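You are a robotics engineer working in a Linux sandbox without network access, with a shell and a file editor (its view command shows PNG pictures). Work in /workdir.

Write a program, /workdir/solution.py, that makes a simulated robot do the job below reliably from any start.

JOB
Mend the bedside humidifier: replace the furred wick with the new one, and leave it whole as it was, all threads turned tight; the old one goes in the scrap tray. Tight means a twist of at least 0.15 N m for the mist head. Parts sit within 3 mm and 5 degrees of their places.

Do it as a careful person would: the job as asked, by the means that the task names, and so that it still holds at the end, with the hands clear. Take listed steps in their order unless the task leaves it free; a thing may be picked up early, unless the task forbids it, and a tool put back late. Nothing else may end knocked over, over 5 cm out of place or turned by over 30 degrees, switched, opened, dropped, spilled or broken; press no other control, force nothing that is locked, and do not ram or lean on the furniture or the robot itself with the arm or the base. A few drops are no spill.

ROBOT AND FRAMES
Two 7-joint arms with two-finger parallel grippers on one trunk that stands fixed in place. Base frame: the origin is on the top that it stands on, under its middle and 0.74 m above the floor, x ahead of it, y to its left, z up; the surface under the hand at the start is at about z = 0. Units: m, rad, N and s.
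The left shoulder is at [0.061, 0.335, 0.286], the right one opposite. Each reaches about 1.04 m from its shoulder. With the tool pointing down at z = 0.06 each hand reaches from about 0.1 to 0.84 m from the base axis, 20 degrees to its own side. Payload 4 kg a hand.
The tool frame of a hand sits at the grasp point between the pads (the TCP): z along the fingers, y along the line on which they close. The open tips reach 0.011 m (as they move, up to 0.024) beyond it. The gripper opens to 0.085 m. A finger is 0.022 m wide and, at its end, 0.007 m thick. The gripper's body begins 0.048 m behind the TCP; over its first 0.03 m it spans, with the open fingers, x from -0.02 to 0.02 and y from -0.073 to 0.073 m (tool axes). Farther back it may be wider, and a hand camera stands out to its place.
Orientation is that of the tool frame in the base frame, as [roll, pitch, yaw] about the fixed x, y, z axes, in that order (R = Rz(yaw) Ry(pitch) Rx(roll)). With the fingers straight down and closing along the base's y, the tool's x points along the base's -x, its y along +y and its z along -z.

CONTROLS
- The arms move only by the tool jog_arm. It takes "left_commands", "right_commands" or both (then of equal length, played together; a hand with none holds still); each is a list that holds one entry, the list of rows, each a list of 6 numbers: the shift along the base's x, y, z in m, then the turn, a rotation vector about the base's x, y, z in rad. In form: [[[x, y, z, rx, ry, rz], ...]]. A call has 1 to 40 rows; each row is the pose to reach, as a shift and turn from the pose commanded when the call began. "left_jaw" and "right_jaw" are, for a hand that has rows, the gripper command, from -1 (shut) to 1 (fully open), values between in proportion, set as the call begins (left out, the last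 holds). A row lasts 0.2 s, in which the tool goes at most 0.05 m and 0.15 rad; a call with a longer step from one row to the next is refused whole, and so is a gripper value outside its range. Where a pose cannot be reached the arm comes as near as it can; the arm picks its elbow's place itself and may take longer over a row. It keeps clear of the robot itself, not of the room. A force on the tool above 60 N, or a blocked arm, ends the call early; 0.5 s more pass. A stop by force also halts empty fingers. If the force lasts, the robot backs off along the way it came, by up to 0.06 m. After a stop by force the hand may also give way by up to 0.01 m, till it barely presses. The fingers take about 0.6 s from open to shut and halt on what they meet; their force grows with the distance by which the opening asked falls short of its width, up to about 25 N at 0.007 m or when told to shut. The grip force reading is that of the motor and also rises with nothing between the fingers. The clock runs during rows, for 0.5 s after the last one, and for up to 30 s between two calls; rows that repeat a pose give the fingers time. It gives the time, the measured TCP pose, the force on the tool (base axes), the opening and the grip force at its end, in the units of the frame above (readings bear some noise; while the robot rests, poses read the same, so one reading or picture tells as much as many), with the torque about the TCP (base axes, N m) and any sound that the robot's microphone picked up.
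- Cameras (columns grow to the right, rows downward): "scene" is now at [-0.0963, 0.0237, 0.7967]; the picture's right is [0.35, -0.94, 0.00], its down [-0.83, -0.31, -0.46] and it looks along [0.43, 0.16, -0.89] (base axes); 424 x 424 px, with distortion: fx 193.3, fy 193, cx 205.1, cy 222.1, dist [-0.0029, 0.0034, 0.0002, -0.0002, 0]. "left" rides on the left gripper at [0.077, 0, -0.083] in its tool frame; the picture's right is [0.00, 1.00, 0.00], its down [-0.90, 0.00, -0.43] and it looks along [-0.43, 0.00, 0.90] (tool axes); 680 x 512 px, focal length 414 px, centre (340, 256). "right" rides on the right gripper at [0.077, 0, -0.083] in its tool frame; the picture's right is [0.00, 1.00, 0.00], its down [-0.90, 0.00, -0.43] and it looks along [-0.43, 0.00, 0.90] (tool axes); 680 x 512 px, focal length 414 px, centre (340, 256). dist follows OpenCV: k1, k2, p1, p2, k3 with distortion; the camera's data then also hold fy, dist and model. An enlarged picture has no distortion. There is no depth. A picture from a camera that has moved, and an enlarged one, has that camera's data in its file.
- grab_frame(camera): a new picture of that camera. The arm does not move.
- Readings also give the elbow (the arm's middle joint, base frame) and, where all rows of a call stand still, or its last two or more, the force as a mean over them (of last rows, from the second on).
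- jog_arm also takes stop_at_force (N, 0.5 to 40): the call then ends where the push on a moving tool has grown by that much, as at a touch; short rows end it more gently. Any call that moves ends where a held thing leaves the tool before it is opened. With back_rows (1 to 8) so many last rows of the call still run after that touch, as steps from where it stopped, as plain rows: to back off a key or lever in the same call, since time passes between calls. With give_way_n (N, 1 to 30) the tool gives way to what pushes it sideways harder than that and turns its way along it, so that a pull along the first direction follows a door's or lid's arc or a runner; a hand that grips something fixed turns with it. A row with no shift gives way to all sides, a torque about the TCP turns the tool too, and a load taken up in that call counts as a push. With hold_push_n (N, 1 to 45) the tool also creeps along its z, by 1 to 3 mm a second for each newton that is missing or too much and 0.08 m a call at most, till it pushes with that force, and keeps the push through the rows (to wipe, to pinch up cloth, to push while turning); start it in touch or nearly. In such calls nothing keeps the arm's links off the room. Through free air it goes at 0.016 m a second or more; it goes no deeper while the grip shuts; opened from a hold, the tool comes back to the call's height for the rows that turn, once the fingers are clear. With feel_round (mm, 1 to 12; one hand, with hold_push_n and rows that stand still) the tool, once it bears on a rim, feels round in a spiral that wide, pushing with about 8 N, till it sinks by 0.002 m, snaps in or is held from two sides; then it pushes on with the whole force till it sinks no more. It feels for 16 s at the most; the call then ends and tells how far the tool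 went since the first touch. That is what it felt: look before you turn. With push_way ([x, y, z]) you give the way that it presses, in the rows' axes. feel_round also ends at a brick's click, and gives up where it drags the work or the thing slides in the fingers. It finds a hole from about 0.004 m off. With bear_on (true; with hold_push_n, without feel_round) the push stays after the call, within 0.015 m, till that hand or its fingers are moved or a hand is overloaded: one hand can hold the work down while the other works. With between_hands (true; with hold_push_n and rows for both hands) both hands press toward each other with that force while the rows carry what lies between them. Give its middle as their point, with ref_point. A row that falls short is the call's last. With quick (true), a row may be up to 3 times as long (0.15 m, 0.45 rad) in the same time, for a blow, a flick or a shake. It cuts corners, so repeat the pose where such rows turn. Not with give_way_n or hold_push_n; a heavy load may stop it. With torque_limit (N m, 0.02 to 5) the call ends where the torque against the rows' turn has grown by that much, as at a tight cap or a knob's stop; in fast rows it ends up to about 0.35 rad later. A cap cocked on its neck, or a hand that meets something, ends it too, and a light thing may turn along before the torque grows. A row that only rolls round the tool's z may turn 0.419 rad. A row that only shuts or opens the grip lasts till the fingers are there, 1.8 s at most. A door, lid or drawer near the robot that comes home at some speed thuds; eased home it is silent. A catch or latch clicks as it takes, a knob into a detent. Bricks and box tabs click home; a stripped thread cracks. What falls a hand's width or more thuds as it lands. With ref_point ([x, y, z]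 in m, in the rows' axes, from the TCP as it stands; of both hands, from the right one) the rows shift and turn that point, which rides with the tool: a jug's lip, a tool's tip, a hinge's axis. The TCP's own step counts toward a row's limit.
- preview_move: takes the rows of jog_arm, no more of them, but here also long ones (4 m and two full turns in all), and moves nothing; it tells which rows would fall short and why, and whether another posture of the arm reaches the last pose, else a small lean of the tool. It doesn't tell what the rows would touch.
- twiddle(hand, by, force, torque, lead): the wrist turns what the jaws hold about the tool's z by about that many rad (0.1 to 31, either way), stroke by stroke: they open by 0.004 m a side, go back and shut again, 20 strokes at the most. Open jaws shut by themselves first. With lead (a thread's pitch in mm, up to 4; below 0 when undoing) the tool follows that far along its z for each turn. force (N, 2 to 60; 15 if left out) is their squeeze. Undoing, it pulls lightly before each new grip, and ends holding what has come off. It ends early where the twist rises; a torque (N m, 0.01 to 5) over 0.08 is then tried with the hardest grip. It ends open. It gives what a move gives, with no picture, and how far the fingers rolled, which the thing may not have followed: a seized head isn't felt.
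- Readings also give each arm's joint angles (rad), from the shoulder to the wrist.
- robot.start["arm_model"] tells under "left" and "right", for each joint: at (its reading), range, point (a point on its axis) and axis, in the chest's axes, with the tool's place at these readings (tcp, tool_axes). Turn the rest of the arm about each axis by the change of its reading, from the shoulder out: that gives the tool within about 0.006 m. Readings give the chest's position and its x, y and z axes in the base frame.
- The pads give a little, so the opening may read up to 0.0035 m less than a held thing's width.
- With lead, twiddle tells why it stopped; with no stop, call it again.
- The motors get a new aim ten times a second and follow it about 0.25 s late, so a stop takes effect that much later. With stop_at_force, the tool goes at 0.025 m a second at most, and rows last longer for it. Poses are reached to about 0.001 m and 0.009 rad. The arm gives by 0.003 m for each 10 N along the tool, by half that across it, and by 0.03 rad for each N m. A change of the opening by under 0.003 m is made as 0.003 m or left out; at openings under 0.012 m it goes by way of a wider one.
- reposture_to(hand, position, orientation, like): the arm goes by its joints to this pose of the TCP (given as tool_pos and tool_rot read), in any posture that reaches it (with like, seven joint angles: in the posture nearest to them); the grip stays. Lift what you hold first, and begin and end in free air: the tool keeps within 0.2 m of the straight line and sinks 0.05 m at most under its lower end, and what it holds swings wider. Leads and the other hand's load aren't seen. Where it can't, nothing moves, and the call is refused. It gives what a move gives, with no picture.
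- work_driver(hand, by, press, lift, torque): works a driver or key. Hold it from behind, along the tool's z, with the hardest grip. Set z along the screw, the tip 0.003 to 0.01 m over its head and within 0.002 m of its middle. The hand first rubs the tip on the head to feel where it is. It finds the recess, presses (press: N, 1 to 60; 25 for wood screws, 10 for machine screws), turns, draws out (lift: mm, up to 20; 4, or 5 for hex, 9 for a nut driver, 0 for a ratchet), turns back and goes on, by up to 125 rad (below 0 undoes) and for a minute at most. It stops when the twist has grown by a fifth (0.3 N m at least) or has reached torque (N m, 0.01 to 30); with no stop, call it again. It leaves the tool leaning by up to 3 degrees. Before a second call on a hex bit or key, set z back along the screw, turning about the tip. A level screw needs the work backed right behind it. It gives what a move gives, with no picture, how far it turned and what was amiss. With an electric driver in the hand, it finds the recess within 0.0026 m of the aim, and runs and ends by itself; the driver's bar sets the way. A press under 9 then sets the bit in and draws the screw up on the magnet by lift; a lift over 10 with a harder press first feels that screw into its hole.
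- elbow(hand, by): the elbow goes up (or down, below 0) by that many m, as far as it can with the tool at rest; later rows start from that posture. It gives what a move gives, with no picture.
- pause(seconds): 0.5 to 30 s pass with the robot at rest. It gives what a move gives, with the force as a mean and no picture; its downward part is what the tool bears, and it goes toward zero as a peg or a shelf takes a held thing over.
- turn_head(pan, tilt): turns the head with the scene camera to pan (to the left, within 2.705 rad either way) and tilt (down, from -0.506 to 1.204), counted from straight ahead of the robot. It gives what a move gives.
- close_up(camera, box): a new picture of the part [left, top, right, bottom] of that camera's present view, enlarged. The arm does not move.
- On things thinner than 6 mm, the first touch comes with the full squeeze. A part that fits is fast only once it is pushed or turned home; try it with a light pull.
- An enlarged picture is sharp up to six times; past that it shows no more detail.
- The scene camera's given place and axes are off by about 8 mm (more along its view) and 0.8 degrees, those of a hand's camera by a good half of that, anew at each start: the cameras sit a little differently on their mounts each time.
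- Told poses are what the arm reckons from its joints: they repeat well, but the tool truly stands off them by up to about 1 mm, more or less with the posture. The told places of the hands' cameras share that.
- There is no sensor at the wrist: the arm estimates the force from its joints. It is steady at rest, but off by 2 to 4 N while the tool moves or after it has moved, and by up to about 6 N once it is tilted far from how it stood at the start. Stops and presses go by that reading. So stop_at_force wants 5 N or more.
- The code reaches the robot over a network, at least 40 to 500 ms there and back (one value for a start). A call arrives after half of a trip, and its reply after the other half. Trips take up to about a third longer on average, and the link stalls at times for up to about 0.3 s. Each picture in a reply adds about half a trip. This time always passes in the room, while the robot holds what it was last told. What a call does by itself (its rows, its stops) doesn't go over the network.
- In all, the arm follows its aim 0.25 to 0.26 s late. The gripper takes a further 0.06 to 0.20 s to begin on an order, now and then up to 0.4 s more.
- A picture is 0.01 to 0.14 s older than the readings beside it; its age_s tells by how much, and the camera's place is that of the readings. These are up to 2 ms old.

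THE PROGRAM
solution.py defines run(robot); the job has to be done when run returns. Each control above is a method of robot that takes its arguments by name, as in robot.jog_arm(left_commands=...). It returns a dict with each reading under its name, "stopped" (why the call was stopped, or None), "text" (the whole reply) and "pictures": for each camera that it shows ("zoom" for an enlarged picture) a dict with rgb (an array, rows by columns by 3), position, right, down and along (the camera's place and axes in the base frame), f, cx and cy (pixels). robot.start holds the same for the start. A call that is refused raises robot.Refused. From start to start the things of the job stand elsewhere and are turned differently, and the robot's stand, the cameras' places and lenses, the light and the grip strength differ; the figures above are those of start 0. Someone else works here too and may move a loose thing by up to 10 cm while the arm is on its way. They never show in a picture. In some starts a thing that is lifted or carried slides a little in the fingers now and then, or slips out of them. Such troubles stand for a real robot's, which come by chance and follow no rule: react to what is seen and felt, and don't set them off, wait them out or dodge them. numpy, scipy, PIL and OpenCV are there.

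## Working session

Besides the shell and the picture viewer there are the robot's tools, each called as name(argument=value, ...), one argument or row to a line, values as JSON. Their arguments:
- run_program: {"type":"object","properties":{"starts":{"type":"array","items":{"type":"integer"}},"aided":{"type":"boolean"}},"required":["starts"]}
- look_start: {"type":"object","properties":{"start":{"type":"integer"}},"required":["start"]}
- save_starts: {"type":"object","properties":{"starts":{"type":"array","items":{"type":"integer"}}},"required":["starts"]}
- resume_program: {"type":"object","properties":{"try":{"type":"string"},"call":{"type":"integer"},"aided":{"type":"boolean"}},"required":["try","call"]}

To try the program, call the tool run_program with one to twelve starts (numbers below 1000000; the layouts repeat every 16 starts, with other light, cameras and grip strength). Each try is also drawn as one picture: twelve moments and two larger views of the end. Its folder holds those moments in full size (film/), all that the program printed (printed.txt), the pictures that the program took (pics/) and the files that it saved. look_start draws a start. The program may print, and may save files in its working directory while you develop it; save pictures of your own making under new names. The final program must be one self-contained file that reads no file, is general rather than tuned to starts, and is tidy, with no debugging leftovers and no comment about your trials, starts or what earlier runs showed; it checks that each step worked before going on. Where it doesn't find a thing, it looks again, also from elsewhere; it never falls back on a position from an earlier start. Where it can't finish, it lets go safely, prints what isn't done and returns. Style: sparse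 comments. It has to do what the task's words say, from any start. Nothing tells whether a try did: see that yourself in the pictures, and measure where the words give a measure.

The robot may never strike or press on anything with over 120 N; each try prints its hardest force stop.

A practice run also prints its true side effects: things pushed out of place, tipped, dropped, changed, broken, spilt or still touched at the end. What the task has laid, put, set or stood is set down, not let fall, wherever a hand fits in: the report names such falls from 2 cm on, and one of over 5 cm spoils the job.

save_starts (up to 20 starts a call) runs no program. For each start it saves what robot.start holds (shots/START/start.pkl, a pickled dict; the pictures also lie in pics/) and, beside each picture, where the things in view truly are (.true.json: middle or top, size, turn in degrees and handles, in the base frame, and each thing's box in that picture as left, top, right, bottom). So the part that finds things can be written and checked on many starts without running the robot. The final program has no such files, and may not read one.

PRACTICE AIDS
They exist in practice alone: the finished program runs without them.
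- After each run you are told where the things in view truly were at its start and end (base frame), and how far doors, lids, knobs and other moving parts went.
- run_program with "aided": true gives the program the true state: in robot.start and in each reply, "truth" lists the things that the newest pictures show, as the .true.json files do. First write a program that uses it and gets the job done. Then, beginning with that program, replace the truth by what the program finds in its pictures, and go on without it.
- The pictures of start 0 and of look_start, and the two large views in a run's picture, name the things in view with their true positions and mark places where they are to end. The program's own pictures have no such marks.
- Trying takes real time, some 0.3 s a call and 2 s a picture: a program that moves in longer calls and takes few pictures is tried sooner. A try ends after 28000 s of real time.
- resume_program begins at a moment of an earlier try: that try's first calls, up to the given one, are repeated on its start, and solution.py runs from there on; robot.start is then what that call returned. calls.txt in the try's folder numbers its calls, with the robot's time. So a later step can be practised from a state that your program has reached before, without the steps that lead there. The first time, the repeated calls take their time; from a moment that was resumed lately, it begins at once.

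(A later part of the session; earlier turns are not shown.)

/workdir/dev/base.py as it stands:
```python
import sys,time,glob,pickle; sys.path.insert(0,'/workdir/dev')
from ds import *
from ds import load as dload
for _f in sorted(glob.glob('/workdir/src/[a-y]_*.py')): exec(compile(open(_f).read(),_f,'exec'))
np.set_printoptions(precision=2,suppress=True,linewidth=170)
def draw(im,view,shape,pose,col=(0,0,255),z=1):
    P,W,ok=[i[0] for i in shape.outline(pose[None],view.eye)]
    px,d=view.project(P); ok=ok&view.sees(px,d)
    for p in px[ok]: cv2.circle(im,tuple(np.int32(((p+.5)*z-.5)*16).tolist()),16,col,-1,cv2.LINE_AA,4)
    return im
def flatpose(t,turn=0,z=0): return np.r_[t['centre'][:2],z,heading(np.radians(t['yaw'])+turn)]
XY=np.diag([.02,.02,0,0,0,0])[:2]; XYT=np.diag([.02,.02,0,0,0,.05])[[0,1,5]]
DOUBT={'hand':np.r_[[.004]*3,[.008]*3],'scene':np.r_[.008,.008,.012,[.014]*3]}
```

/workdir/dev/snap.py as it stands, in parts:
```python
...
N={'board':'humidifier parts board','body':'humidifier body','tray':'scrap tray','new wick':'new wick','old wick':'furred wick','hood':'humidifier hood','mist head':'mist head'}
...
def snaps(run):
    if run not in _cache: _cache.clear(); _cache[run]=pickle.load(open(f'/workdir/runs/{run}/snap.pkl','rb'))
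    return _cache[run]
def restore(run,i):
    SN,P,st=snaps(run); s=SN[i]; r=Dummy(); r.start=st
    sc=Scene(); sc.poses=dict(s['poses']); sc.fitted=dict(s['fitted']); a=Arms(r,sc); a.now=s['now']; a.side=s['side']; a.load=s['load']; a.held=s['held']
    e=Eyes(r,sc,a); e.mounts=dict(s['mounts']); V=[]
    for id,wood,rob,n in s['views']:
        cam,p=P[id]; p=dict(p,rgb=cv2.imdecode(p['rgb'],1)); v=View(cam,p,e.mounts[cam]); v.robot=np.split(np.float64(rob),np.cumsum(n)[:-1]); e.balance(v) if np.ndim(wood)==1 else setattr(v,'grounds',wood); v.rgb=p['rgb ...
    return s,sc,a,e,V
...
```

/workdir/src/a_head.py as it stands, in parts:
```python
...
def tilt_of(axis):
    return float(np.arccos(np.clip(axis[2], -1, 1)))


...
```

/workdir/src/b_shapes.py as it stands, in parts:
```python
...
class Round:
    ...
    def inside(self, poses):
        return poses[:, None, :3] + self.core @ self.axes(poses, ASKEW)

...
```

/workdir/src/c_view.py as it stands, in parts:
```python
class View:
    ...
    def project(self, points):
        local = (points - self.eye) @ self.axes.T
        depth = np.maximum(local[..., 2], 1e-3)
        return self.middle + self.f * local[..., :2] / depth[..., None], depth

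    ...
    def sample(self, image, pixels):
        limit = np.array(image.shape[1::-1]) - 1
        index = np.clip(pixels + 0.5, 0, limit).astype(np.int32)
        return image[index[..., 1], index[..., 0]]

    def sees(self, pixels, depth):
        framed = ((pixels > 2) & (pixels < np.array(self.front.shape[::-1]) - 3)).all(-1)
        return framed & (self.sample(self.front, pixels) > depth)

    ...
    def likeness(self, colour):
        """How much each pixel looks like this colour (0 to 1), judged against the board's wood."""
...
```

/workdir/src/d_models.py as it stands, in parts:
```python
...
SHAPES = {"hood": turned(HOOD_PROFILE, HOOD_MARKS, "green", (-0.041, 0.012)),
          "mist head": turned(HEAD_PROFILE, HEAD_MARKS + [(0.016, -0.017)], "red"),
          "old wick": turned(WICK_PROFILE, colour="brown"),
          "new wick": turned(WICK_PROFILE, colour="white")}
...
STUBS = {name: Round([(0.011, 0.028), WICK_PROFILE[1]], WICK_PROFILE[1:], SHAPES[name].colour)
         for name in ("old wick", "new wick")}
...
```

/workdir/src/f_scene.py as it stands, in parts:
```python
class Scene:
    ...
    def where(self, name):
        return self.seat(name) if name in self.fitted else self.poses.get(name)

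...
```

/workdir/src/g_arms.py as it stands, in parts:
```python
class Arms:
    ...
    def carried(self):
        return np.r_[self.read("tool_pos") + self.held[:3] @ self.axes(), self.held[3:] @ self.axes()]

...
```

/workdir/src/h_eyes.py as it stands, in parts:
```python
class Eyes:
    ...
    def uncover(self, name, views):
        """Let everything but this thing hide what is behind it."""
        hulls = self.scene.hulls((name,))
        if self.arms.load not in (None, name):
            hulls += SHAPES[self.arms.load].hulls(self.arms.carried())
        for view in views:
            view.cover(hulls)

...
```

```bash
cd /workdir && grep -A8 -m1 "still held" runs/014_start0/log.txt | cut -c1-260; grep -A6 -m1 "still held" runs/014_start15/log.txt | cut -c1-260
```

```text
 194.3   #55 twid l 0 {by: -25, lead: -2.0, force: 20} [337.7 160.9 130.4] F [-0.1 -1.5 -0.5] Tz 0.02 w 0.0437 g 24.7 it has come off its thread and is still held -6.458 
 194.3 PUT aside left
 194.3  placings 10 1.66 [363.7  44.2  40.8] az/pitch [-58.   0.] 0.1s
 194.3   preview left hand would fall short: row 10, 11, 12, 13, 14, 15 (row 10: joint 6, 7 at its end (1 is at the shoulder); short by 0.006 m and 2.775 rad; another posture of
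 194.3   preview left hand would fall short: row 11, 12, 13, 14, 15, 16, 17, 18 (row 11: joint 6, 7 at its end (1 is at the shoulder); short by 0.004 m and 2.793 rad; another po
 194.3   preview left hand would fall short: row 10, 11, 12, 13, 14, 15 (row 10: joint 6, 7 at its end (1 is at the shoulder); short by 0.006 m and 2.967 rad; another posture of
 194.3   preview left hand would fall short: row 11, 12, 13, 14, 15, 16, 17 (row 11: joint 6, 7 at its end (1 is at the shoulder); short by 0.004 m and 2.793 rad; another postur
 194.3   preview left hand would fall short: row 10, 11, 12, 13, 14, 15, 16 (row 10: joint 6, 7 at its end (1 is at the shoulder); short by 0.006 m and 2.827 rad; another postur
 194.3   preview left hand would fall short: row 11, 12, 13, 14, 15, 16, 17, 18 (row 11: joint 6, 7 at its end (1 is at the shoulder); short by 0.004 m and 2.793 rad; another po
 181.8   #55 twid l 0 {by: -25, lead: -2.0, force: 20} [326.8 324.2 130.3] F [-1.4 -0.6  0. ] Tz -0.14 w 0.0423 g 24.0 it has come off its thread and is still held -6.283 
 181.8 PUT aside left
 181.8  placings 10 1.64 [497.4 289.2  40.8] az/pitch [28.5  0. ] 0.0s
 181.8   preview left hand would fall short: row 9 (row 9: joint 6, 7 at its end (1 is at the shoulder); short by 0.011 m and 3.264 rad; another posture of the arm reaches the l
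 181.8   preview left hand would fall short: row 11 (row 11: joint 6, 7 at its end (1 is at the shoulder); short by 0.01 m and 3.316 rad; another posture of the arm reaches the 
 181.8   preview left hand would fall short: row 10, 11, 12, 13, 14 (row 10: joint 6, 7 at its end (1 is at the shoulder); short by 0.01 m and 3.002 rad; another posture of the 
 181.8   preview left hand would fall short: row 11 (row 11: joint 6, 7 at its end (1 is at the shoulder); short by 0.01 m and 3.316 rad; another posture of the arm reaches the 
```

```bash
cd /workdir && for s in 1 2 14 7 15; do echo == $s; sed -n '/TIGHTEN/,/TWIST/p' runs/014_start$s/log.txt | grep -E "twid|MOVED humidifier body|hold_push|TWIST" | sed -E 's/\{by[^}]*\}//; s/the twist at the wrist//' | cut -c1-150;  sed -n '/UNSCREW/,/still held/p' runs/014_start$s/log.txt | grep -E "twid|MOVED humidifier body" | sed -E 's/\{by[^}]*\}.* g //' | cut -c1-150; done; python - <<'EOF'
import sys; sys.path.insert(0,'/workdir/dev')
from snap import *
for s in (1,2,14,7,15):
    SN=snaps(f'014_start{s}')[0]
    print(s,[(round(x['t']),x['truth']['mist head']['centre'][2],x['truth']['mist head']['yaw'],x['truth']['humidifier body']['yaw']) for x in SN if x['name']=='mist head' and x['method']=='sight'][-3:])
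EOF
```

```text
== 1
 386.6   #137 twid l 0  [270.  -85.6 120.4] F [-0.4  0.1  0.5] Tz -0.13 w 0.0635 g 0.0  16.057 
 422.6   MOVED humidifier body [ -4.   1.   0. -30.   0.]
 422.6   #138 twid l 0  [266.9 -83.6 119.7] F [ 0.7 -0.3 -0.1] Tz -0.03 w 0.0635 g 0.1  rose to the torque asked for 3.368 
 427.1   #140 jog_ l 11 {hold_push_n: 4} [266.1 -83.4 119.8] F [-2.1  1.7  4.7] Tz -0.05 w 0.0423 g 41.9   
 429.9   MOVED humidifier body [  1.  -1.   0. -14.   0.]
 429.9   #141 jog_ l 11 {hold_push_n: 4} [267.5 -84.2 119.8] F [ 0.1 -1.   4.4] Tz 0.1 w 0.0423 g 41.1   
 433.4 TWIST [0.267, -0.085, 0.105] -207.0 -134.0
 169.6   #54 twid l 0 0.1  -15.533 
 189.0   #55 twid l 0 42.0 it has come off its thread and is still held -3.142 
== 2
 524.1   #200 twid l 0  [385.5 -58.3 119.8] F [-1.9  0.2 -1.5] Tz -0.03 w 0.0647 g 0.0  16.232 
 551.2   MOVED humidifier body [ 1.  1.  0. -9.  0.]
 551.2   #201 twid l 0  [385.  -57.4 119.2] F [-0.5  0.  -1.7] Tz 0.13 w 0.0636 g 0.1  rose to the torque asked for 2.513 
 556.3   #203 jog_ l 11 {hold_push_n: 4} [385.1 -57.5 119.2] F [-2.1  2.3  6.6] Tz 0.42 w 0.0423 g 28.6   
 559.4   MOVED humidifier body [ 0. -1.  0. -7.  0.]
 559.4   #204 jog_ l 11 {hold_push_n: 4} [385.4 -57.8 119. ] F [-1.4  0.9  4.3] Tz 0.22 w 0.0423 g 28.5   
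 563.3 TWIST [0.386, -0.058, 0.105] -201.0 -87.0
 187.8   #54 twid l 0 0.1  -15.708 
 207.3   #55 twid l 0 29.0 it has come off its thread and is still held -3.142 
== 14
 415.6   #142 twid l 0  [565.4 107.8 121.3] F [0.2 0.1 0.4] Tz -0.1 w 0.0636 g 0.0  16.057 
 467.0   MOVED humidifier body [  7.  -6.   0. 178.   0.]
 467.0   #143 twid l 0  [566.9  98.9 122.3] F [ 0.  -0.4  1.1] Tz -0.04 w 0.0636 g 0.1  rose to the torque asked for 5.812 
 471.9   #145 jog_ l 11 {hold_push_n: 4} [567.5  98.3 122.5] F [ 2.5 -1.3  4.2] Tz -0.06 w 0.0424 g 40.9   
 474.9   MOVED humidifier body [  2.   0.   0. -14.   0.]
 474.9   #146 jog_ l 11 {hold_push_n: 4} [568.7  99.8 122.5] F [1.5 2.5 3.8] Tz 0.17 w 0.0424 g 40.4   
 479.2 TWIST [0.574, 0.102, 0.105] -16.0 22.0
 177.0   #54 twid l 0 0.0  -15.184 
 212.4   #55 twid l 0 40.3 it has come off its thread and is still held -6.283 
== 7
 365.6   #137 twid r 0  [323.8  31.  120.4] F [-0.2  2.6 -0.8] Tz -0.02 w 0.0641 g 0.1  16.406 
 402.9   MOVED humidifier body [  5.   0.   0. -51.   0.]
 402.9   #138 twid r 0  [326.4  31.3 119.6] F [-0.1  0.5 -0.6] Tz -0.1 w 0.0641 g 0.0  rose to the torque asked for 3.403 
 407.2   #140 jog_ r 11 {hold_push_n: 4} [326.4  31.3 119.6] F [-1.1 -0.9  2.9] Tz -0.01 w 0.0425 g 25.5   
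 410.0   MOVED humidifier body [  0.   0.   0. -10.   0.]
 410.0   #141 jog_ r 11 {hold_push_n: 4} [326.4  31.4 119.4] F [-1.2 -1.8  9.1] Tz 0.31 w 0.0425 g 25.6   
 413.8 TWIST [0.329, 0.031, 0.105] -249.0 -158.0
 165.6   #54 twid r 0 0.0  -16.057 
 184.7   #55 twid r 0 25.9 it has come off its thread and is still held -3.142 
== 15
 462.8   #225 twid l 0  [340.3 342.9 120.8] F [-0.5 -0.4  0.2] Tz -0.04 w 0.0652 g 0.1  16.755 
 516.5   MOVED humidifier body [-2.  1.  0. 73.  0.]
 516.5   #226 twid l 0  [338.6 342.3 119.5] F [-0.6  0.3 -0.4] Tz -0.16 w 0.0661 g 0.2  rose to the torque asked for 7.418 
 521.2   #228 jog_ l 11 {hold_push_n: 4} [338.6 342.3 119.5] F [-1.7  0.5  6.9] Tz -0.11 w 0.0423 g 23.6   
 523.9   MOVED humidifier body [ 0. -1.  0. -7.  0.]
 523.9   #229 jog_ l 11 {hold_push_n: 4} [338.8 342.  119.4] F [-0.3 -0.7  0.2] Tz 0.19 w 0.0423 g 24.2   
 527.2 TWIST [0.339, 0.342, 0.105] 19.0 -117.0
 146.4   #54 twid l 0 0.0  -13.439 
 181.8   #55 twid l 0 24.0 it has come off its thread and is still held -6.283 
 269.9   MOVED humidifier body [ -1.  -1.   0. -39.   0.]
 269.9   #117 twid l 0 22.9 it has come off its thread and is still held -7.173 
1 [(311, 0.111, 123.0, -90.0), (313, 0.111, 123.0, -90.0), (433, 0.105, 73.0, -134.0)]
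2 [(443, 0.111, 144.0, -70.0), (447, 0.111, 144.0, -70.0), (563, 0.105, 114.0, -87.0)]
14 [(338, 0.111, -117.0, -142.0), (342, 0.111, -117.0, -142.0), (479, 0.105, 38.0, 22.0)]
7 [(290, 0.111, 165.0, -97.0), (292, 0.111, 165.0, -97.0), (414, 0.105, 91.0, -158.0)]
15 [(386, 0.111, 174.0, 179.0), (388, 0.111, 174.0, 179.0), (527, 0.105, -136.0, -117.0)]
```

```bash
cd /workdir && sed -n '/CARRY old wick/,/CARRY new wick/p' runs/014_start2/log.txt | grep -v -E "preview|jaw" | cut -c1-170 | tail -22; echo; sed -n '/CARRY hood seat/,$p' runs/014_start15/log.txt | grep -v -E "preview" | cut -c1-170 | head -50
```

```text
 249.9  [10] sight old wick () [] True [0.7, 0.44] err [-1.   0.6  0. ] tilt 0/0 fitted 0.1s
 249.9  grasps old wick tray left 18 2.92 az/pitch [-67.5 -44.7] held [-31.7  -0.   44.8] 6.2s
 264.9   #74 jog_ l 16 {stop_at_force: 9} [380.9 -49.1 129.6] F [-0.6 -2.   0.5] Tz 0.21 w 0.0395 g 0.1   
 266.9 PUT tray left
 266.9  placings 10 1.55 [313.3  72.7  59. ] az/pitch [-112.4   29.8] 0.6s
 274.1   #77 jog_ l 26 {} [313.8  72.7 154.3] F [-1.6  0.9  1.2] Tz -0.08 w 0.0221 g 28.8   
 274.1  [12] in_hand old wick () [] None [0.7] err [ 0.7  0.7 -2. ] tilt 73/74  0.1s
 274.1  [13] track tray () [] True [0.92] err [-1.6 -2.1]  0.1s
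 274.1  placings 10 1.31 [312.1  70.2  59.6] az/pitch [-112.4   31.8] 0.6s
 283.6   #82 jog_ l 26 {stop_at_force: 7} [312.1  69.8  55.8] F [-0.2  0.1  1.2] Tz 0.07 w 0.0221 g 28.8   
 287.7   #84 jog_ l 6 {} [312.2  70.4 135.6] F [ 0.7  1.3 -1.3] Tz -0.12 w 0.0403 g 0.0   
 287.7  [14] sight old wick () [] False [0.29] err [3.4 1.4 6.9] tilt 74/90  0.2s
 287.7 TROUBLE put the old wick did not stay where it was put
 287.7 TROUBLE carry the old wick did not stay where it was put
 287.7 BACK_OFF left
 291.5   #87 jog_ l 6 {} [311.6  70.3 209.5] F [ 0.1  0.  -0.4] Tz 0.0 w 0.0403 g 0.1   
 291.5 SURVEY left
 300.7  [15] track body () [] True [0.79] err [-0.2 -0.3]  0.0s
 300.7 FIND old wick left
 300.7  [17] track body () [] True [0.78] err [-0.3 -0.3]  0.0s
 300.7  [16] sight old wick () ['wide'] True [0.78, 0.74, 0.74] err [-0.3 -0.5  0. ] tilt 90/90  1.1s
 300.7 CARRY new wick aside left

 527.2 CARRY hood seat left
 527.2  grasps hood seat left 6 0.67 az/pitch [-31.1   0. ] held [ 0.  0. 45.] 0.3s
 527.2  grasps hood seat left 6 0.67 az/pitch [-31.1   0. ] held [ 0.  0. 45.] 0.3s
 531.8   #235 jog_ l 15 {left_jaw: 1.0} [410.1 193.4 146.2] F [0. 0. 0.] Tz -0.08 w 0.0848 g 0.1   
 531.8  [32] sight hood () [] True [0.61] err [-0.5  0.2  0. ] tilt 0/0  0.3s
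 531.8  grasps hood seat left 6 0.55 az/pitch [-16.2   0. ] held [ 0.  0. 45.] 0.3s
 534.5   #240 jog_ l 6 {left_jaw: 1.0} [410.3 192.8 146.5] F [-0.8  0.8  0.4] Tz -0.13 w 0.0848 g 0.0   
 534.5  [33] sight hood () [] True [0.61] err [-0.8 -0.1  0. ] tilt 0/0  0.3s
 534.5  grasps hood seat left 6 0.53 az/pitch [-16.4   0. ] held [ 0.  0. 45.] 0.3s
 537.5   #245 jog_ l 5 {left_jaw: 0.22} [410.3 192.8 146.4] F [-1.7  0.7 -1.2] Tz -0.21 w 0.0521 g 0.0   
 541.5   #246 jog_ l 17 {stop_at_force: 9} [410.6 193.1  95.8] F [-0.2 -0.2  1.6] Tz 0.22 w 0.0521 g 0.0   
 543.4   #247 jog_ l 5 {left_jaw: -1.0} [410.2 193.3  95.9] F [-0.6  0.2 -1.1] Tz -0.02 w 0.0339 g 24.0   
 543.4 PUT seat left
 543.4  placings 10 0.35 [338.4 342.8 164. ] az/pitch [-16.8   0. ] 0.0s
 545.0   #249 jog_ l 13 {} [410.4 192.9 224. ] F [-1.5 -0.9 -0.8] Tz -0.21 w 0.0 g 16.7 stopped in row 6 (left hand): the held thing left the tool; the comman  
 545.0 TROUBLE put the hood slipped out
 545.0 TROUBLE carry the hood slipped out
 545.0 BACK_OFF left
 545.0 SURVEY left
 549.8   #251 jog_ l 21 {left_jaw: 1.0} [300.1 560.6 399.7] F [0.7 0.9 0. ] Tz 0.08 w 0.0851 g 0.0   
 549.8  [34] track body () [] True [0.73] err [-0.9  0.2]  0.0s
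 549.8 FIND hood left
 549.8  [35] sight hood () ['wide'] True [0.71, 0.7, 0.5] err [-8.3 -3.1  8. ] tilt 0/0  2.0s
 549.8 CARRY hood aside left
 549.8  grasps hood aside left 6 0.77 az/pitch [-17.1   0. ] held [-0.1 -0.  45. ] 0.4s
 549.8  grasps hood aside left 6 0.77 az/pitch [-17.1   0. ] held [-0.1 -0.  45. ] 0.4s
 558.2   #255 jog_ l 24 {left_jaw: 1.0} [404.3 193.  153.8] F [-0.2 -0.2 -1.4] Tz 0.12 w 0.0851 g 0.0   
 558.2  [36] sight hood () [] True [0.58] err [-1.2  0.   0. ] tilt 0/0  0.3s
 558.2 CARRY hood seat left
 558.2  grasps hood seat left 6 0.52 az/pitch [-16.9   0. ] held [ 0.  0. 45.] 0.3s
 558.2  grasps hood seat left 6 0.52 az/pitch [-16.9   0. ] held [ 0.  0. 45.] 0.3s
 560.8   #260 jog_ l 4 {left_jaw: 1.0} [412.2 195.6 146. ] F [-2.3  0.5 -0.3] Tz -0.13 w 0.0851 g 0.1   
 560.8  [37] sight hood () [] True [0.55] err [-1.3  0.2  0. ] tilt 0/0  0.3s
 560.8  grasps hood seat left 6 0.52 az/pitch [-16.9   0. ] held [ 0.  0. 45.] 0.3s
 563.4   #265 jog_ l 5 {left_jaw: 0.22} [412.2 195.7 146.2] F [-2.2  0.5 -0.4] Tz -0.13 w 0.0524 g 0.2   
 567.3   #266 jog_ l 17 {stop_at_force: 9} [411.6 195.8  96. ] F [-1.  -0.1 -0.6] Tz -0.08 w 0.0524 g 0.0   
 568.9   #267 jog_ l 5 {left_jaw: -1.0} [411.4 195.8  95.7] F [-0.8 -0.2 -0.6] Tz -0.09 w 0.0339 g 23.5   
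 568.9 PUT seat left
 568.9  placings 10 0.34 [338.1 342.2 164. ] az/pitch [-16.9   0. ] 0.0s
 572.1   #269 jog_ l 13 {} [338.  342.2 223.9] F [-1.6 -0.6 -0.2] Tz -0.34 w 0.0339 g 23.9   
 572.1  [38] in_hand hood () [] None [0.69] err [-1.5 -0.2  0.4] tilt 0/0  0.2s
 572.1  [39] track body () [] True [0.64] err [-0.8  0.7]  0.1s
 572.1  placings 10 0.02 [337.5 343.5 163.4] az/pitch [-16.9  -0.2] 0.0s
 577.5   #274 jog_ l 21 {stop_at_force: 7} [337.7 343.8 163.7] F [ 0.6 -1.   0.6] Tz -0.11 w 0.0339 g 24.4 stopped in row 20 (left hand): the force on the tool changed by
 579.2   #275 jog_ l 5 {left_jaw: 0.22} [337.7 343.8 163.6] F [ 0.8 -0.8  0.2] Tz -0.12 w 0.0521 g 0.1   
 580.5   #276 jog_ l 4 {} [337.5 344.  214.1] F [ 0.1 -0.4 -0.6] Tz -0.03 w 0.0521 g 0.1   
 580.5  [40] sight hood () [] True [0.74] err [-0.5  0.1  0.1] tilt 0/0 fitted 0.2s
 580.5 SURVEY left
 585.8   #280 jog_ l 21 {left_jaw: 1.0} [300.2 559.8 399.7] F [-0.8  0.3 -1. ] Tz -0.1 w 0.0851 g 0.1   
 585.8  [41] track body () [] True [0.67] err [-0.4  1. ]  0.0s
```

```bash
cd /workdir && for s in 1 2 14 7 15; do sed -n '/TIGHTEN/,/TWIST/p' runs/014_start$s/log.txt | grep -E "#" | tail -6 | sed -E 's/.*(twid|jog_).*\] F (\[.*\]) Tz ([-0-9.]+) .*/\3/' | tr '\n' ' '; echo; done; grep -h "Tz" runs/014_start*/log.txt | grep -v -E "hold_push|twid" | sed -E 's/.* Tz ([-0-9.]+) .*/\1/' | python -c "
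import sys,numpy as np; x=np.loadtxt(sys.stdin); print(len(x),x.mean(),x.std(),np.diff(x).std())"; python dev/snap.py 014_start2:14,10,12 014_start15:35
```

```text
-0.03 -0.07 -0.05 0.1 -0.12 -0.09 
0.13 0.18 0.42 0.22 0.06 -0.07 
-0.04 -0.13 -0.06 0.17 0.13 -0.17 
-0.1 -0.11 -0.01 0.31 -0.01 0.02 
-0.16 -0.18 -0.11 0.19 -0.21 -0.05 
428 -0.01707943925233645 0.11128654287012706 0.11501944659638492
014_start2[14] sight old wick () [] False [0.29] err [3.4 1.4 6.9] tilt 74/90  0.3s
014_start2[10] sight old wick () [] True [0.7, 0.44] err [-1.   0.6  0. ] tilt 0/0 fitted 0.2s
014_start2[12] in_hand old wick () [] None [0.7] err [ 0.7  0.7 -2. ] tilt 73/74  0.2s
014_start15[35] sight hood () ['wide'] True [0.71, 0.7, 0.5, 0.4, 0.33] err [-8.3 -3.1  8. ] tilt 0/0  2.3s
```

View /workdir/v/a.png

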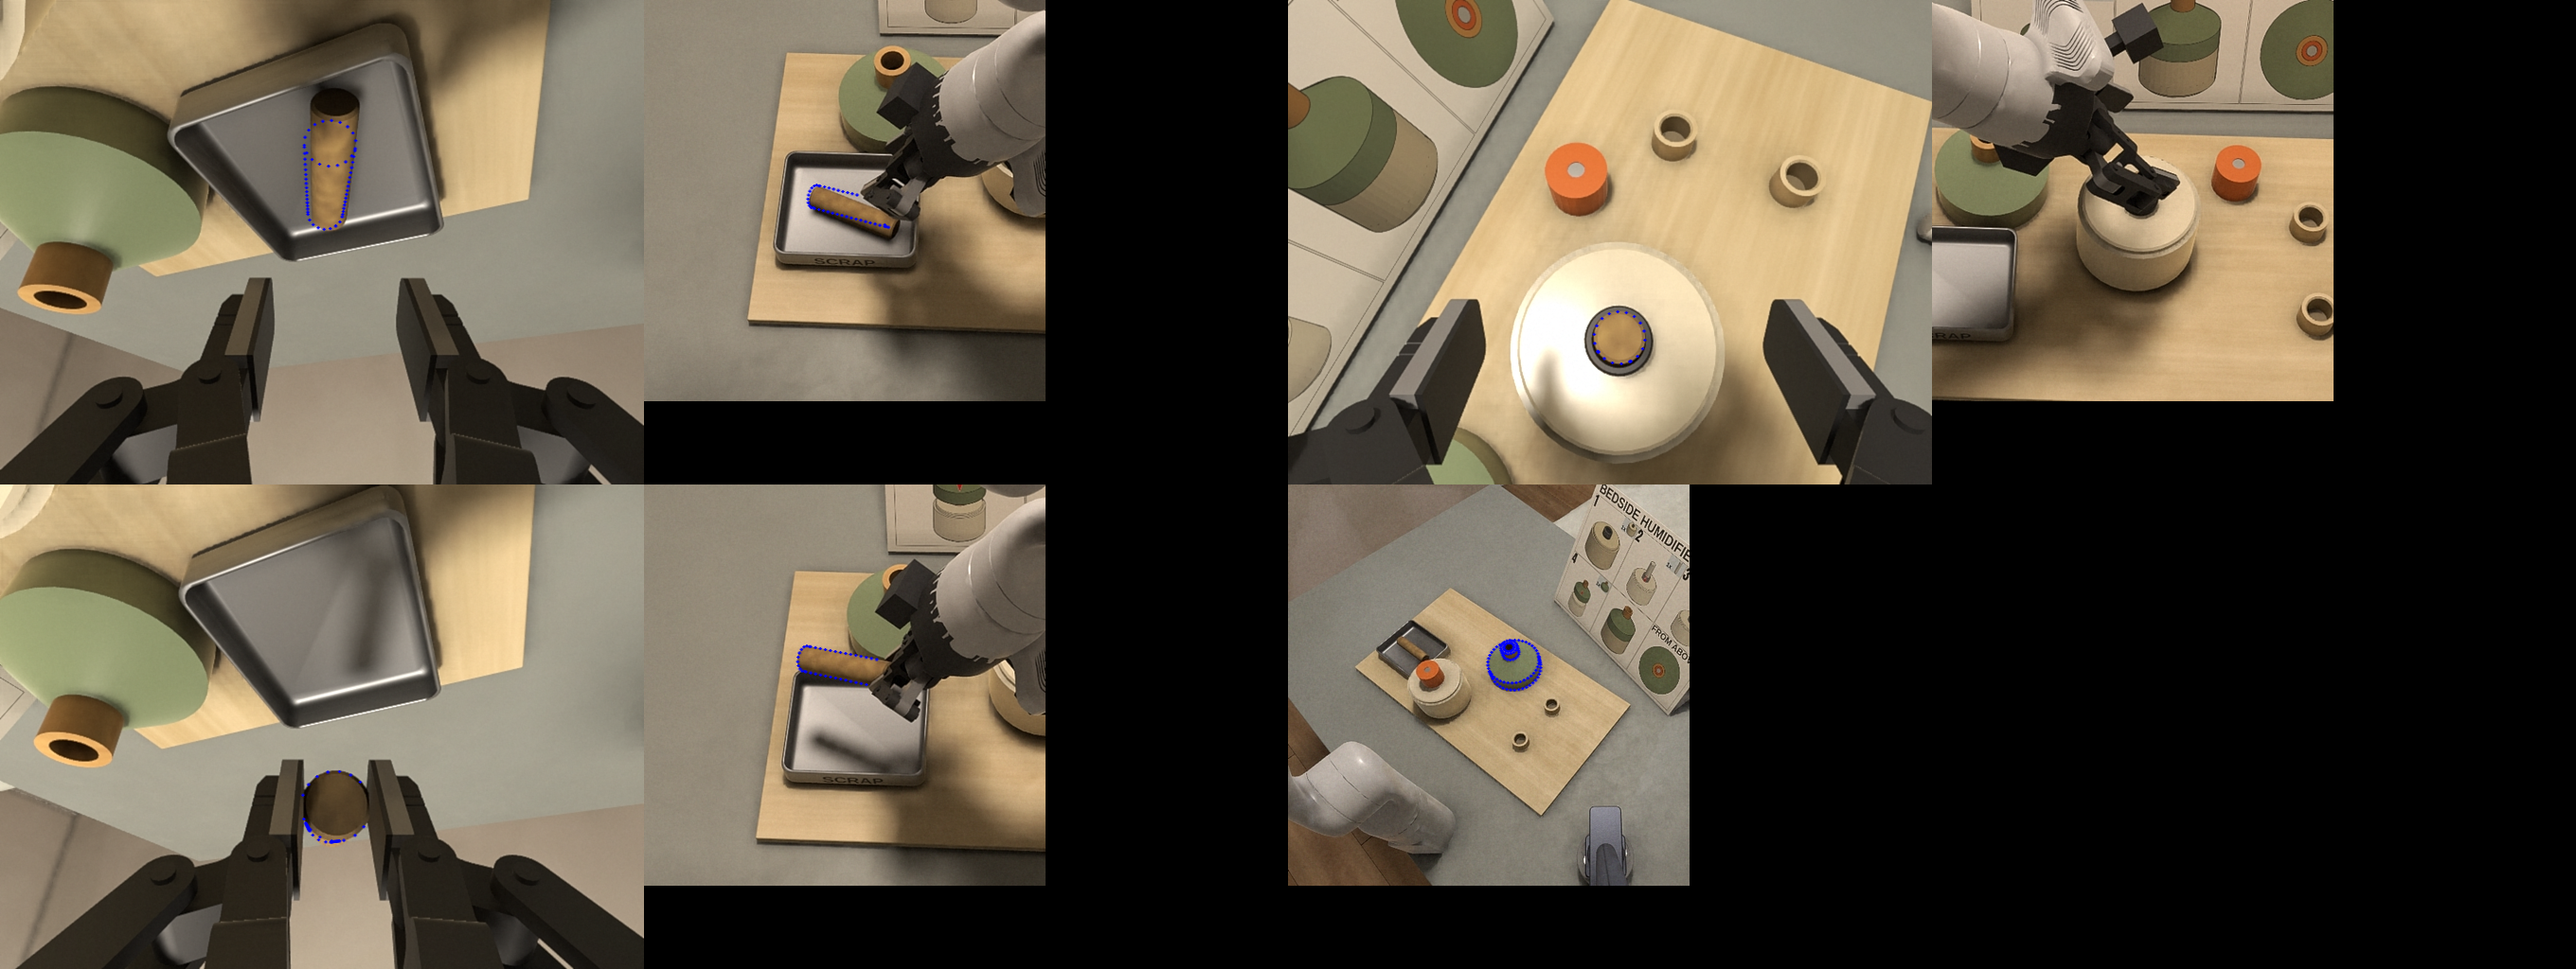

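```bash
cd /workdir && cat > dev/t14.py <<'EOF'
from snap import *
import collections
R=collections.defaultdict(list)
for run in sys.argv[1:]:
    SN=snaps(run)[0]
    for i,s in enumerate(SN):
        if s['method']=='track': continue
        name=s['name']; s,sc,a,e,V=restore(run,i); T=s['truth'].get(N[name])
        nx=SN[i+1] if i+1<len(SN) else None
        pose=a.carried() if s['method']=='in_hand' else sc.where(name)
        if T is None or pose is None or np.linalg.norm(pose[:3]-T['centre'])>0.004 or abs(np.degrees(tilt_of(pose[3:]))-T['tilt'])>5: continue
        stub=name in STUBS and name in sc.fitted; sh=STUBS[name] if stub else SHAPES[name]; sc.fitted.pop(name,None); e.uncover(name,V)
        for v in V:
            px,d=v.project(sh.inside(pose[None])[0]); ok=v.sees(px,d-0.01)
            if ok.sum()>5: R[name,stub,v.camera=='scene'].append(np.c_[v.sample(v.tone-v.grounds[0],px[ok]),v.sample(v.likeness(sh.colour),px[ok])])
for k in sorted(R):
    x=np.concatenate(R[k]); print(k,len(R[k]),'red',np.percentile(x[:,0],[5,50,95]),'yel',np.percentile(x[:,1],[5,50,95]),'light',np.percentile(x[:,2],[5,50,95]),'like',np.percentile([r[:,3].mean() for r in R[k]],[0,20,50]))
EOF
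python dev/t14.py 014_start1 014_start2 014_start14 014_start7 014_start15
```

```text
('hood', False, False) 33 red [-0.19 -0.15  0.21] yel [-0.03  0.02  0.26] light [-1.67 -0.63 -0.09] like [0.   0.72 0.76]
('hood', False, True) 33 red [-0.19 -0.15  0.18] yel [-0.    0.03  0.24] light [-1.38 -0.76 -0.12] like [0.72 0.79 0.85]
('mist head', False, False) 36 red [0.4  0.53 0.59] yel [0.18 0.41 0.55] light [-1.59 -0.93 -0.45] like [0.92 0.95 0.96]
('mist head', False, True) 35 red [0.4  0.53 0.57] yel [0.15 0.46 0.6 ] light [-1.56 -1.09 -0.49] like [0.8  0.91 0.96]
('new wick', False, False) 12 red [-0.08 -0.02  0.07] yel [-0.21 -0.12 -0.04] light [-1.31 -0.34 -0.09] like [0.32 0.65 0.74]
('new wick', False, True) 12 red [-0.07 -0.03  0.  ] yel [-0.16 -0.11 -0.05] light [-1.72 -0.44 -0.19] like [0.43 0.67 0.9 ]
('old wick', False, False) 6 red [0.09 0.11 0.16] yel [0.12 0.18 0.22] light [-1.44 -0.6  -0.28] like [0.45 0.79 0.85]
('old wick', False, True) 4 red [0.09 0.1  0.12] yel [0.16 0.19 0.24] light [-0.88 -0.33 -0.14] like [0.36 0.47 0.54]
('old wick', True, False) 5 red [0.09 0.11 0.19] yel [0.14 0.17 0.26] light [-1.21 -0.39 -0.26] like [0.22 0.4  0.79]
('old wick', True, True) 3 red [0.09 0.1  0.15] yel [0.16 0.18 0.31] light [-1.14 -0.37 -0.24] like [0.28 0.42 0.64]
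```

```bash
cd /workdir; ls; wc -l src/*; cat build.sh; cat src/a_head.py src/g_arms.py
```

```text
__pycache__
build.sh
dev
pics
runs
shots
solution.py
src
start0
summ.py
v
   44 src/a_head.py
  135 src/b_shapes.py
  166 src/c_view.py
   88 src/d_models.py
   86 src/e_search.py
  103 src/f_scene.py
  184 src/g_arms.py
  259 src/h_eyes.py
  106 src/i_plan.py
  273 src/j_job.py
 1444 total
#!/bin/sh
cd /workdir
python - "$1" <<'PY'
import glob,sys
text="\n\n\n".join(open(f).read().strip("\n") for f in sorted(glob.glob('src/[a-y]_*.py')))+"\n"
if sys.argv[1]=='dev': text+=open('dev/harness.py').read()
open('solution.py','w').write(text)
PY
python -m py_compile solution.py && wc -l solution.py
"""Replace the humidifier's wick: hood off, mist head off, old wick to the tray, new wick in, and back together."""
import cv2
import numpy as np
from scipy.optimize import least_squares
from scipy.spatial.transform import Rotation

UP = np.array([0.0, 0.0, 1.0])
ASKEW = np.array([0.8, 0.47, 0.37])
OPEN = 0.085
ROOM = 0.018
THREAD = 2.0
BOARD_TOP = 0.010
TRAY_FLOOR = 0.004
# Width between the pads, and how far down from the part's top the fingers reach.
GRIPS = {"hood": (0.034, 0.019), "mist head": (0.044, 0.025), "old wick": (0.022, 0.0125), "new wick": (0.022, 0.0125)}


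class Trouble(Exception):
    """A step did not work and may be tried again."""


class Surprise(Exception):
    """A closer look showed that another step is due."""


def unit(v):
    return v / np.maximum(np.linalg.norm(v, axis=-1, keepdims=True), 1e-9)


def wrap(angle):
    return (angle + np.pi) % (2 * np.pi) - np.pi


def heading(angle):
    return np.array([np.cos(angle), np.sin(angle), 0.0])


def tilt_of(axis):
    return float(np.arccos(np.clip(axis[2], -1, 1)))


def grid(*axes):
    return np.stack(np.meshgrid(*axes, indexing="ij"), -1).reshape(-1, len(axes))


class Arms:
    """Moves one hand at a time; the other stays parked."""

    def __init__(self, robot, scene):
        self.robot, self.scene, self.now = robot, scene, robot.start
        self.shoulders = {side: np.array(robot.start["arm_model"][side]["point"][1]) + robot.start["chest position"]
                          for side in ("left", "right")}
        self.side = "left"
        self.load = None
        self.held = None

    def call(self, control, **arguments):
        try:
            self.now = getattr(self.robot, control)(**arguments)
        except self.robot.Refused as refusal:
            raise Trouble(f"{control} was refused: {refusal}") from None
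        return self.now["stopped"] or ""

    def read(self, what, side=None):
        return np.array(self.now[f"{side or self.side}_{what}"])

    def axes(self, side=None):
        return Rotation.from_euler("xyz", self.read("tool_rot", side)).as_matrix().T

    def stance(self):
        x, y, z = self.axes()
        stance = np.r_[self.read("tool_pos"), np.arctan2(y[0], -y[1]), np.arctan2(-x[2], -z[2])]
        wound = self.bearing(stance) - np.sign(self.shoulders[self.side][1]) * self.read("joint angles")[6]
        stance[3] = wound + wrap(stance[3] - wound)
        return stance

    def stretch(self, stances):
        return stances[..., :3] - 0.31 * tool_axes(stances)[..., 2, :] - self.shoulders[self.side]

    def bearing(self, stances):
        reach = self.stretch(stances)
        return np.arctan2(reach[..., 1], reach[..., 0])

    def unwound(self, stances):
        """The same stances, with the turn counted from the wrist's middle position."""
        stances, bearing = np.array(stances, float), self.bearing(stances)
        stances[..., 3] = bearing + wrap(stances[..., 3] - bearing)
        return stances

    def strain(self, stances):
        """A cost for how near the stances bring the joints to their ends."""
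        reach = self.stretch(stances)
        length = np.linalg.norm(reach, axis=-1, keepdims=True)
        way = reach / length
        along = (length ** 2 + 0.42 ** 2 - 0.314 ** 2) / (2 * length)
        elbow = along * way + np.sqrt(np.maximum(0.42 ** 2 - along ** 2, 0)) * unit(UP - way * way[..., 2:])
        bend = np.arccos(np.clip((unit(reach - elbow) * tool_axes(stances)[..., 2, :]).sum(-1), -1, 1))
        twist = np.abs(wrap(stances[..., 3] - self.bearing(stances)))
        length = length[..., 0]
        aside = np.hypot(reach[..., 0], reach[..., 1])
        cost = 0.15 * twist ** 2 + 15 * np.maximum(np.abs(length - 0.48) - 0.17, 0) + 8 * np.maximum(0.2 - aside, 0)
        cost += 4 * np.maximum(np.abs(bend - 1.15) - 0.65, 0)
        return np.where((np.abs(length - 0.488) < 0.24) & (np.abs(bend - 1.1) < 0.92) & (twist < 2.5), cost, np.inf)

    def hulls(self):
        cube, share = grid((-1, 1), (-1, 1), (-1, 1)), grid((0, 1), (0, 1), (0, 1))
        hulls = []
        for side, shoulder in self.shoulders.items():
            point, axes = self.read("tool_pos", side), self.axes(side)
            hulls += [point + (low + share * (high - low)) @ axes for low, high in hand_boxes(self.read("width", side))]
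            joints = [shoulder * [1, 1, 0], shoulder, self.read("elbow", side), point - 0.31 * axes[2]]
            hulls += [middle + 0.05 * cube for a, b in zip(joints, joints[1:]) for middle in np.linspace(a, b, 7)]
        return hulls

    def carried(self):
        return np.r_[self.read("tool_pos") + self.held[:3] @ self.axes(), self.held[3:] @ self.axes()]

    def hold(self, name, pose):
        self.load = name
        self.held = np.r_[self.axes() @ (pose[:3] - self.read("tool_pos")), self.axes() @ pose[3:]]

    def rows(self, stances):
        turns = Rotation.from_matrix(np.swapaxes(tool_axes(stances), 1, 2) @ self.axes()).as_rotvec()
        return {f"{self.side}_commands": [np.c_[stances[:, :3] - self.read("tool_pos"), turns].tolist()]}

    def reaches(self, path):
        legs = list(zip([self.stance(), *path], path))
        for coarse in (1, 2, 4):
            stances = np.concatenate([between(a, b, 0.1 * coarse, 0.4 * coarse)[1:] for a, b in legs])
            if len(stances) <= 40:
                break
        try:
            return "fall short" not in self.robot.preview_move(**self.rows(stances))["text"]
        except self.robot.Refused:
            return False

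    def play(self, stances, width=None, **options):
        if width is not None:
            options[f"{self.side}_jaw"] = float(np.clip(width / 0.0425 - 1, -1, 1))
        for piece in np.array_split(stances, 1 + (len(stances) - 1) // 40):
            stopped = self.call("jog_arm", **self.rows(piece), **options)
            if self.load and ("left the tool" in stopped or self.read("width") < GRIPS[self.load][0] - 0.008):
                name, self.load = self.load, None
                raise Trouble(f"the {name} slipped out")
            if stopped:
                break
        return stopped

    def follow(self, path, width=None, pace=1.0):
        """Go through the stances, easing into each."""
        legs = [between(a, b, 0.03 * pace, 0.095, ease=True)[1:] for a, b in zip([self.stance(), *path], path)]
        stopped = self.play(np.concatenate([np.r_[leg, leg[-1:]] for leg in legs]), width)
        miss = self.stance() - path[-1]
        if np.linalg.norm(miss[:3]) > 0.005 or np.abs(wrap(miss[3:])).max() > 0.04:
            raise Trouble(f"the arm did not get where it was sent ({stopped})")

    def lower(self, goal, force):
        """Go straight down until something holds the hand up; gives the height left over the goal."""
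        for _ in range(4):
            start = np.r_[goal[:2], self.stance()[2], goal[3:]]
            close = np.r_[goal[:2], min(goal[2] + 0.015, start[2]), goal[3:]]
            rows = np.r_[[start], between(start, close, 0.005, 1), between(close, goal, 0.0025, 1)[1:], [goal]]
            if not self.play(rows, stop_at_force=force) or not goal[2] + 0.008 < self.stance()[2] < start[2] - 0.003:
                break
        return self.stance()[2] - goal[2]

    def twist(self, angle, push):
        """Turn about the upright while pressing down."""
        rows = [[0, 0, 0, 0, 0, angle * share] for share in (*np.linspace(0.1, 1, 10), 1)]
        return self.call("jog_arm", hold_push_n=push, **{f"{self.side}_commands": [rows]})

    def release(self):
        """Let go of the load; gives its pose."""
        pose, width, self.load = self.carried(), GRIPS[self.load][0], None
        self.jaws(width + ROOM)
        return pose

    def rise(self, by, width=None):
        self.follow([self.stance() + [0, 0, by, 0, 0]], width, 0.6)

    def jaws(self, width):
        self.play(np.tile(self.stance(), (5, 1)), width)

    def route(self, start, goal, cloud, margin):
        """Up, across and down, no higher than needed to clear everything."""
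        for height in np.arange(max(start[2], goal[2]), 0.46, 0.01):
            first, second = np.r_[start[:2], height, start[3:]], np.r_[goal[:2], height, goal[3:]]
            if self.scene.clearance(between(first, second, 0.02, 0.2), cloud).min() >= margin:
                break
        return [stance for stance, before in ((first, start), (second, first), (goal, second))
                if np.abs(stance - before).max() > 1e-4] or [goal]

    def way(self, goal, onward=()):
        """A route from here that the arm can follow, with the onward stances too; None if there is none."""
        start, cloud, margin = self.stance(), hand_cloud(OPEN), 0.035
        if self.load:
            cloud, margin = np.r_[hand_cloud(GRIPS[self.load][0]), SHAPES[self.load].skin(self.held)], 0.012
        path = self.route(start, goal, cloud, margin)
        if self.reaches([*path, *onward]):
            return path
        middle = np.r_[0.38, self.shoulders[self.side][1] / 3, 0.32, 0, 0]
        middle[3] = self.bearing(middle)
        path = self.route(start, middle, cloud, margin) + self.route(middle, goal, cloud, margin)
        return path if self.reaches([*path, *onward]) else None

    def park(self):
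        """Bring the hand to its own side, out of the scene camera's view, in the arm's plain posture."""
        sign = np.sign(self.shoulders[self.side][1])
        goal = np.array([0.3, 0.56 * sign, 0.4, 0, 0])
        goal[3] = self.bearing(goal)
        if np.linalg.norm((self.stance() - goal)[:3]) < 0.02:
            return
        path = self.way(goal) if "leaflet" in self.scene.poses else None
        if path:
            self.follow(path, None if self.load else OPEN)
            return
        self.play(between(self.stance(), self.stance() * [0.94, 1, 0, 1, 1] + [0, 0, 0.42, 0, 0], 0.03, 1))
        self.call("reposture_to", hand=self.side, position=goal[:3].tolist(),
                  orientation=Rotation.from_matrix(tool_axes(goal).T).as_euler("xyz").tolist(),
                  like=[float(-sign * goal[3]), 0.2, 0, 1.5, 0, 1.45, 0])


def between(start, goal, step, turn, ease=False):
    change = goal - start
    count = int(np.ceil(max(np.linalg.norm(change[:3]) / step, np.linalg.norm(change[3:]) / turn, 1)))
    share = np.linspace(0, 1, count + 1)
    return start + np.outer(share ** 2 * (3 - 2 * share) if ease else share, change)
```

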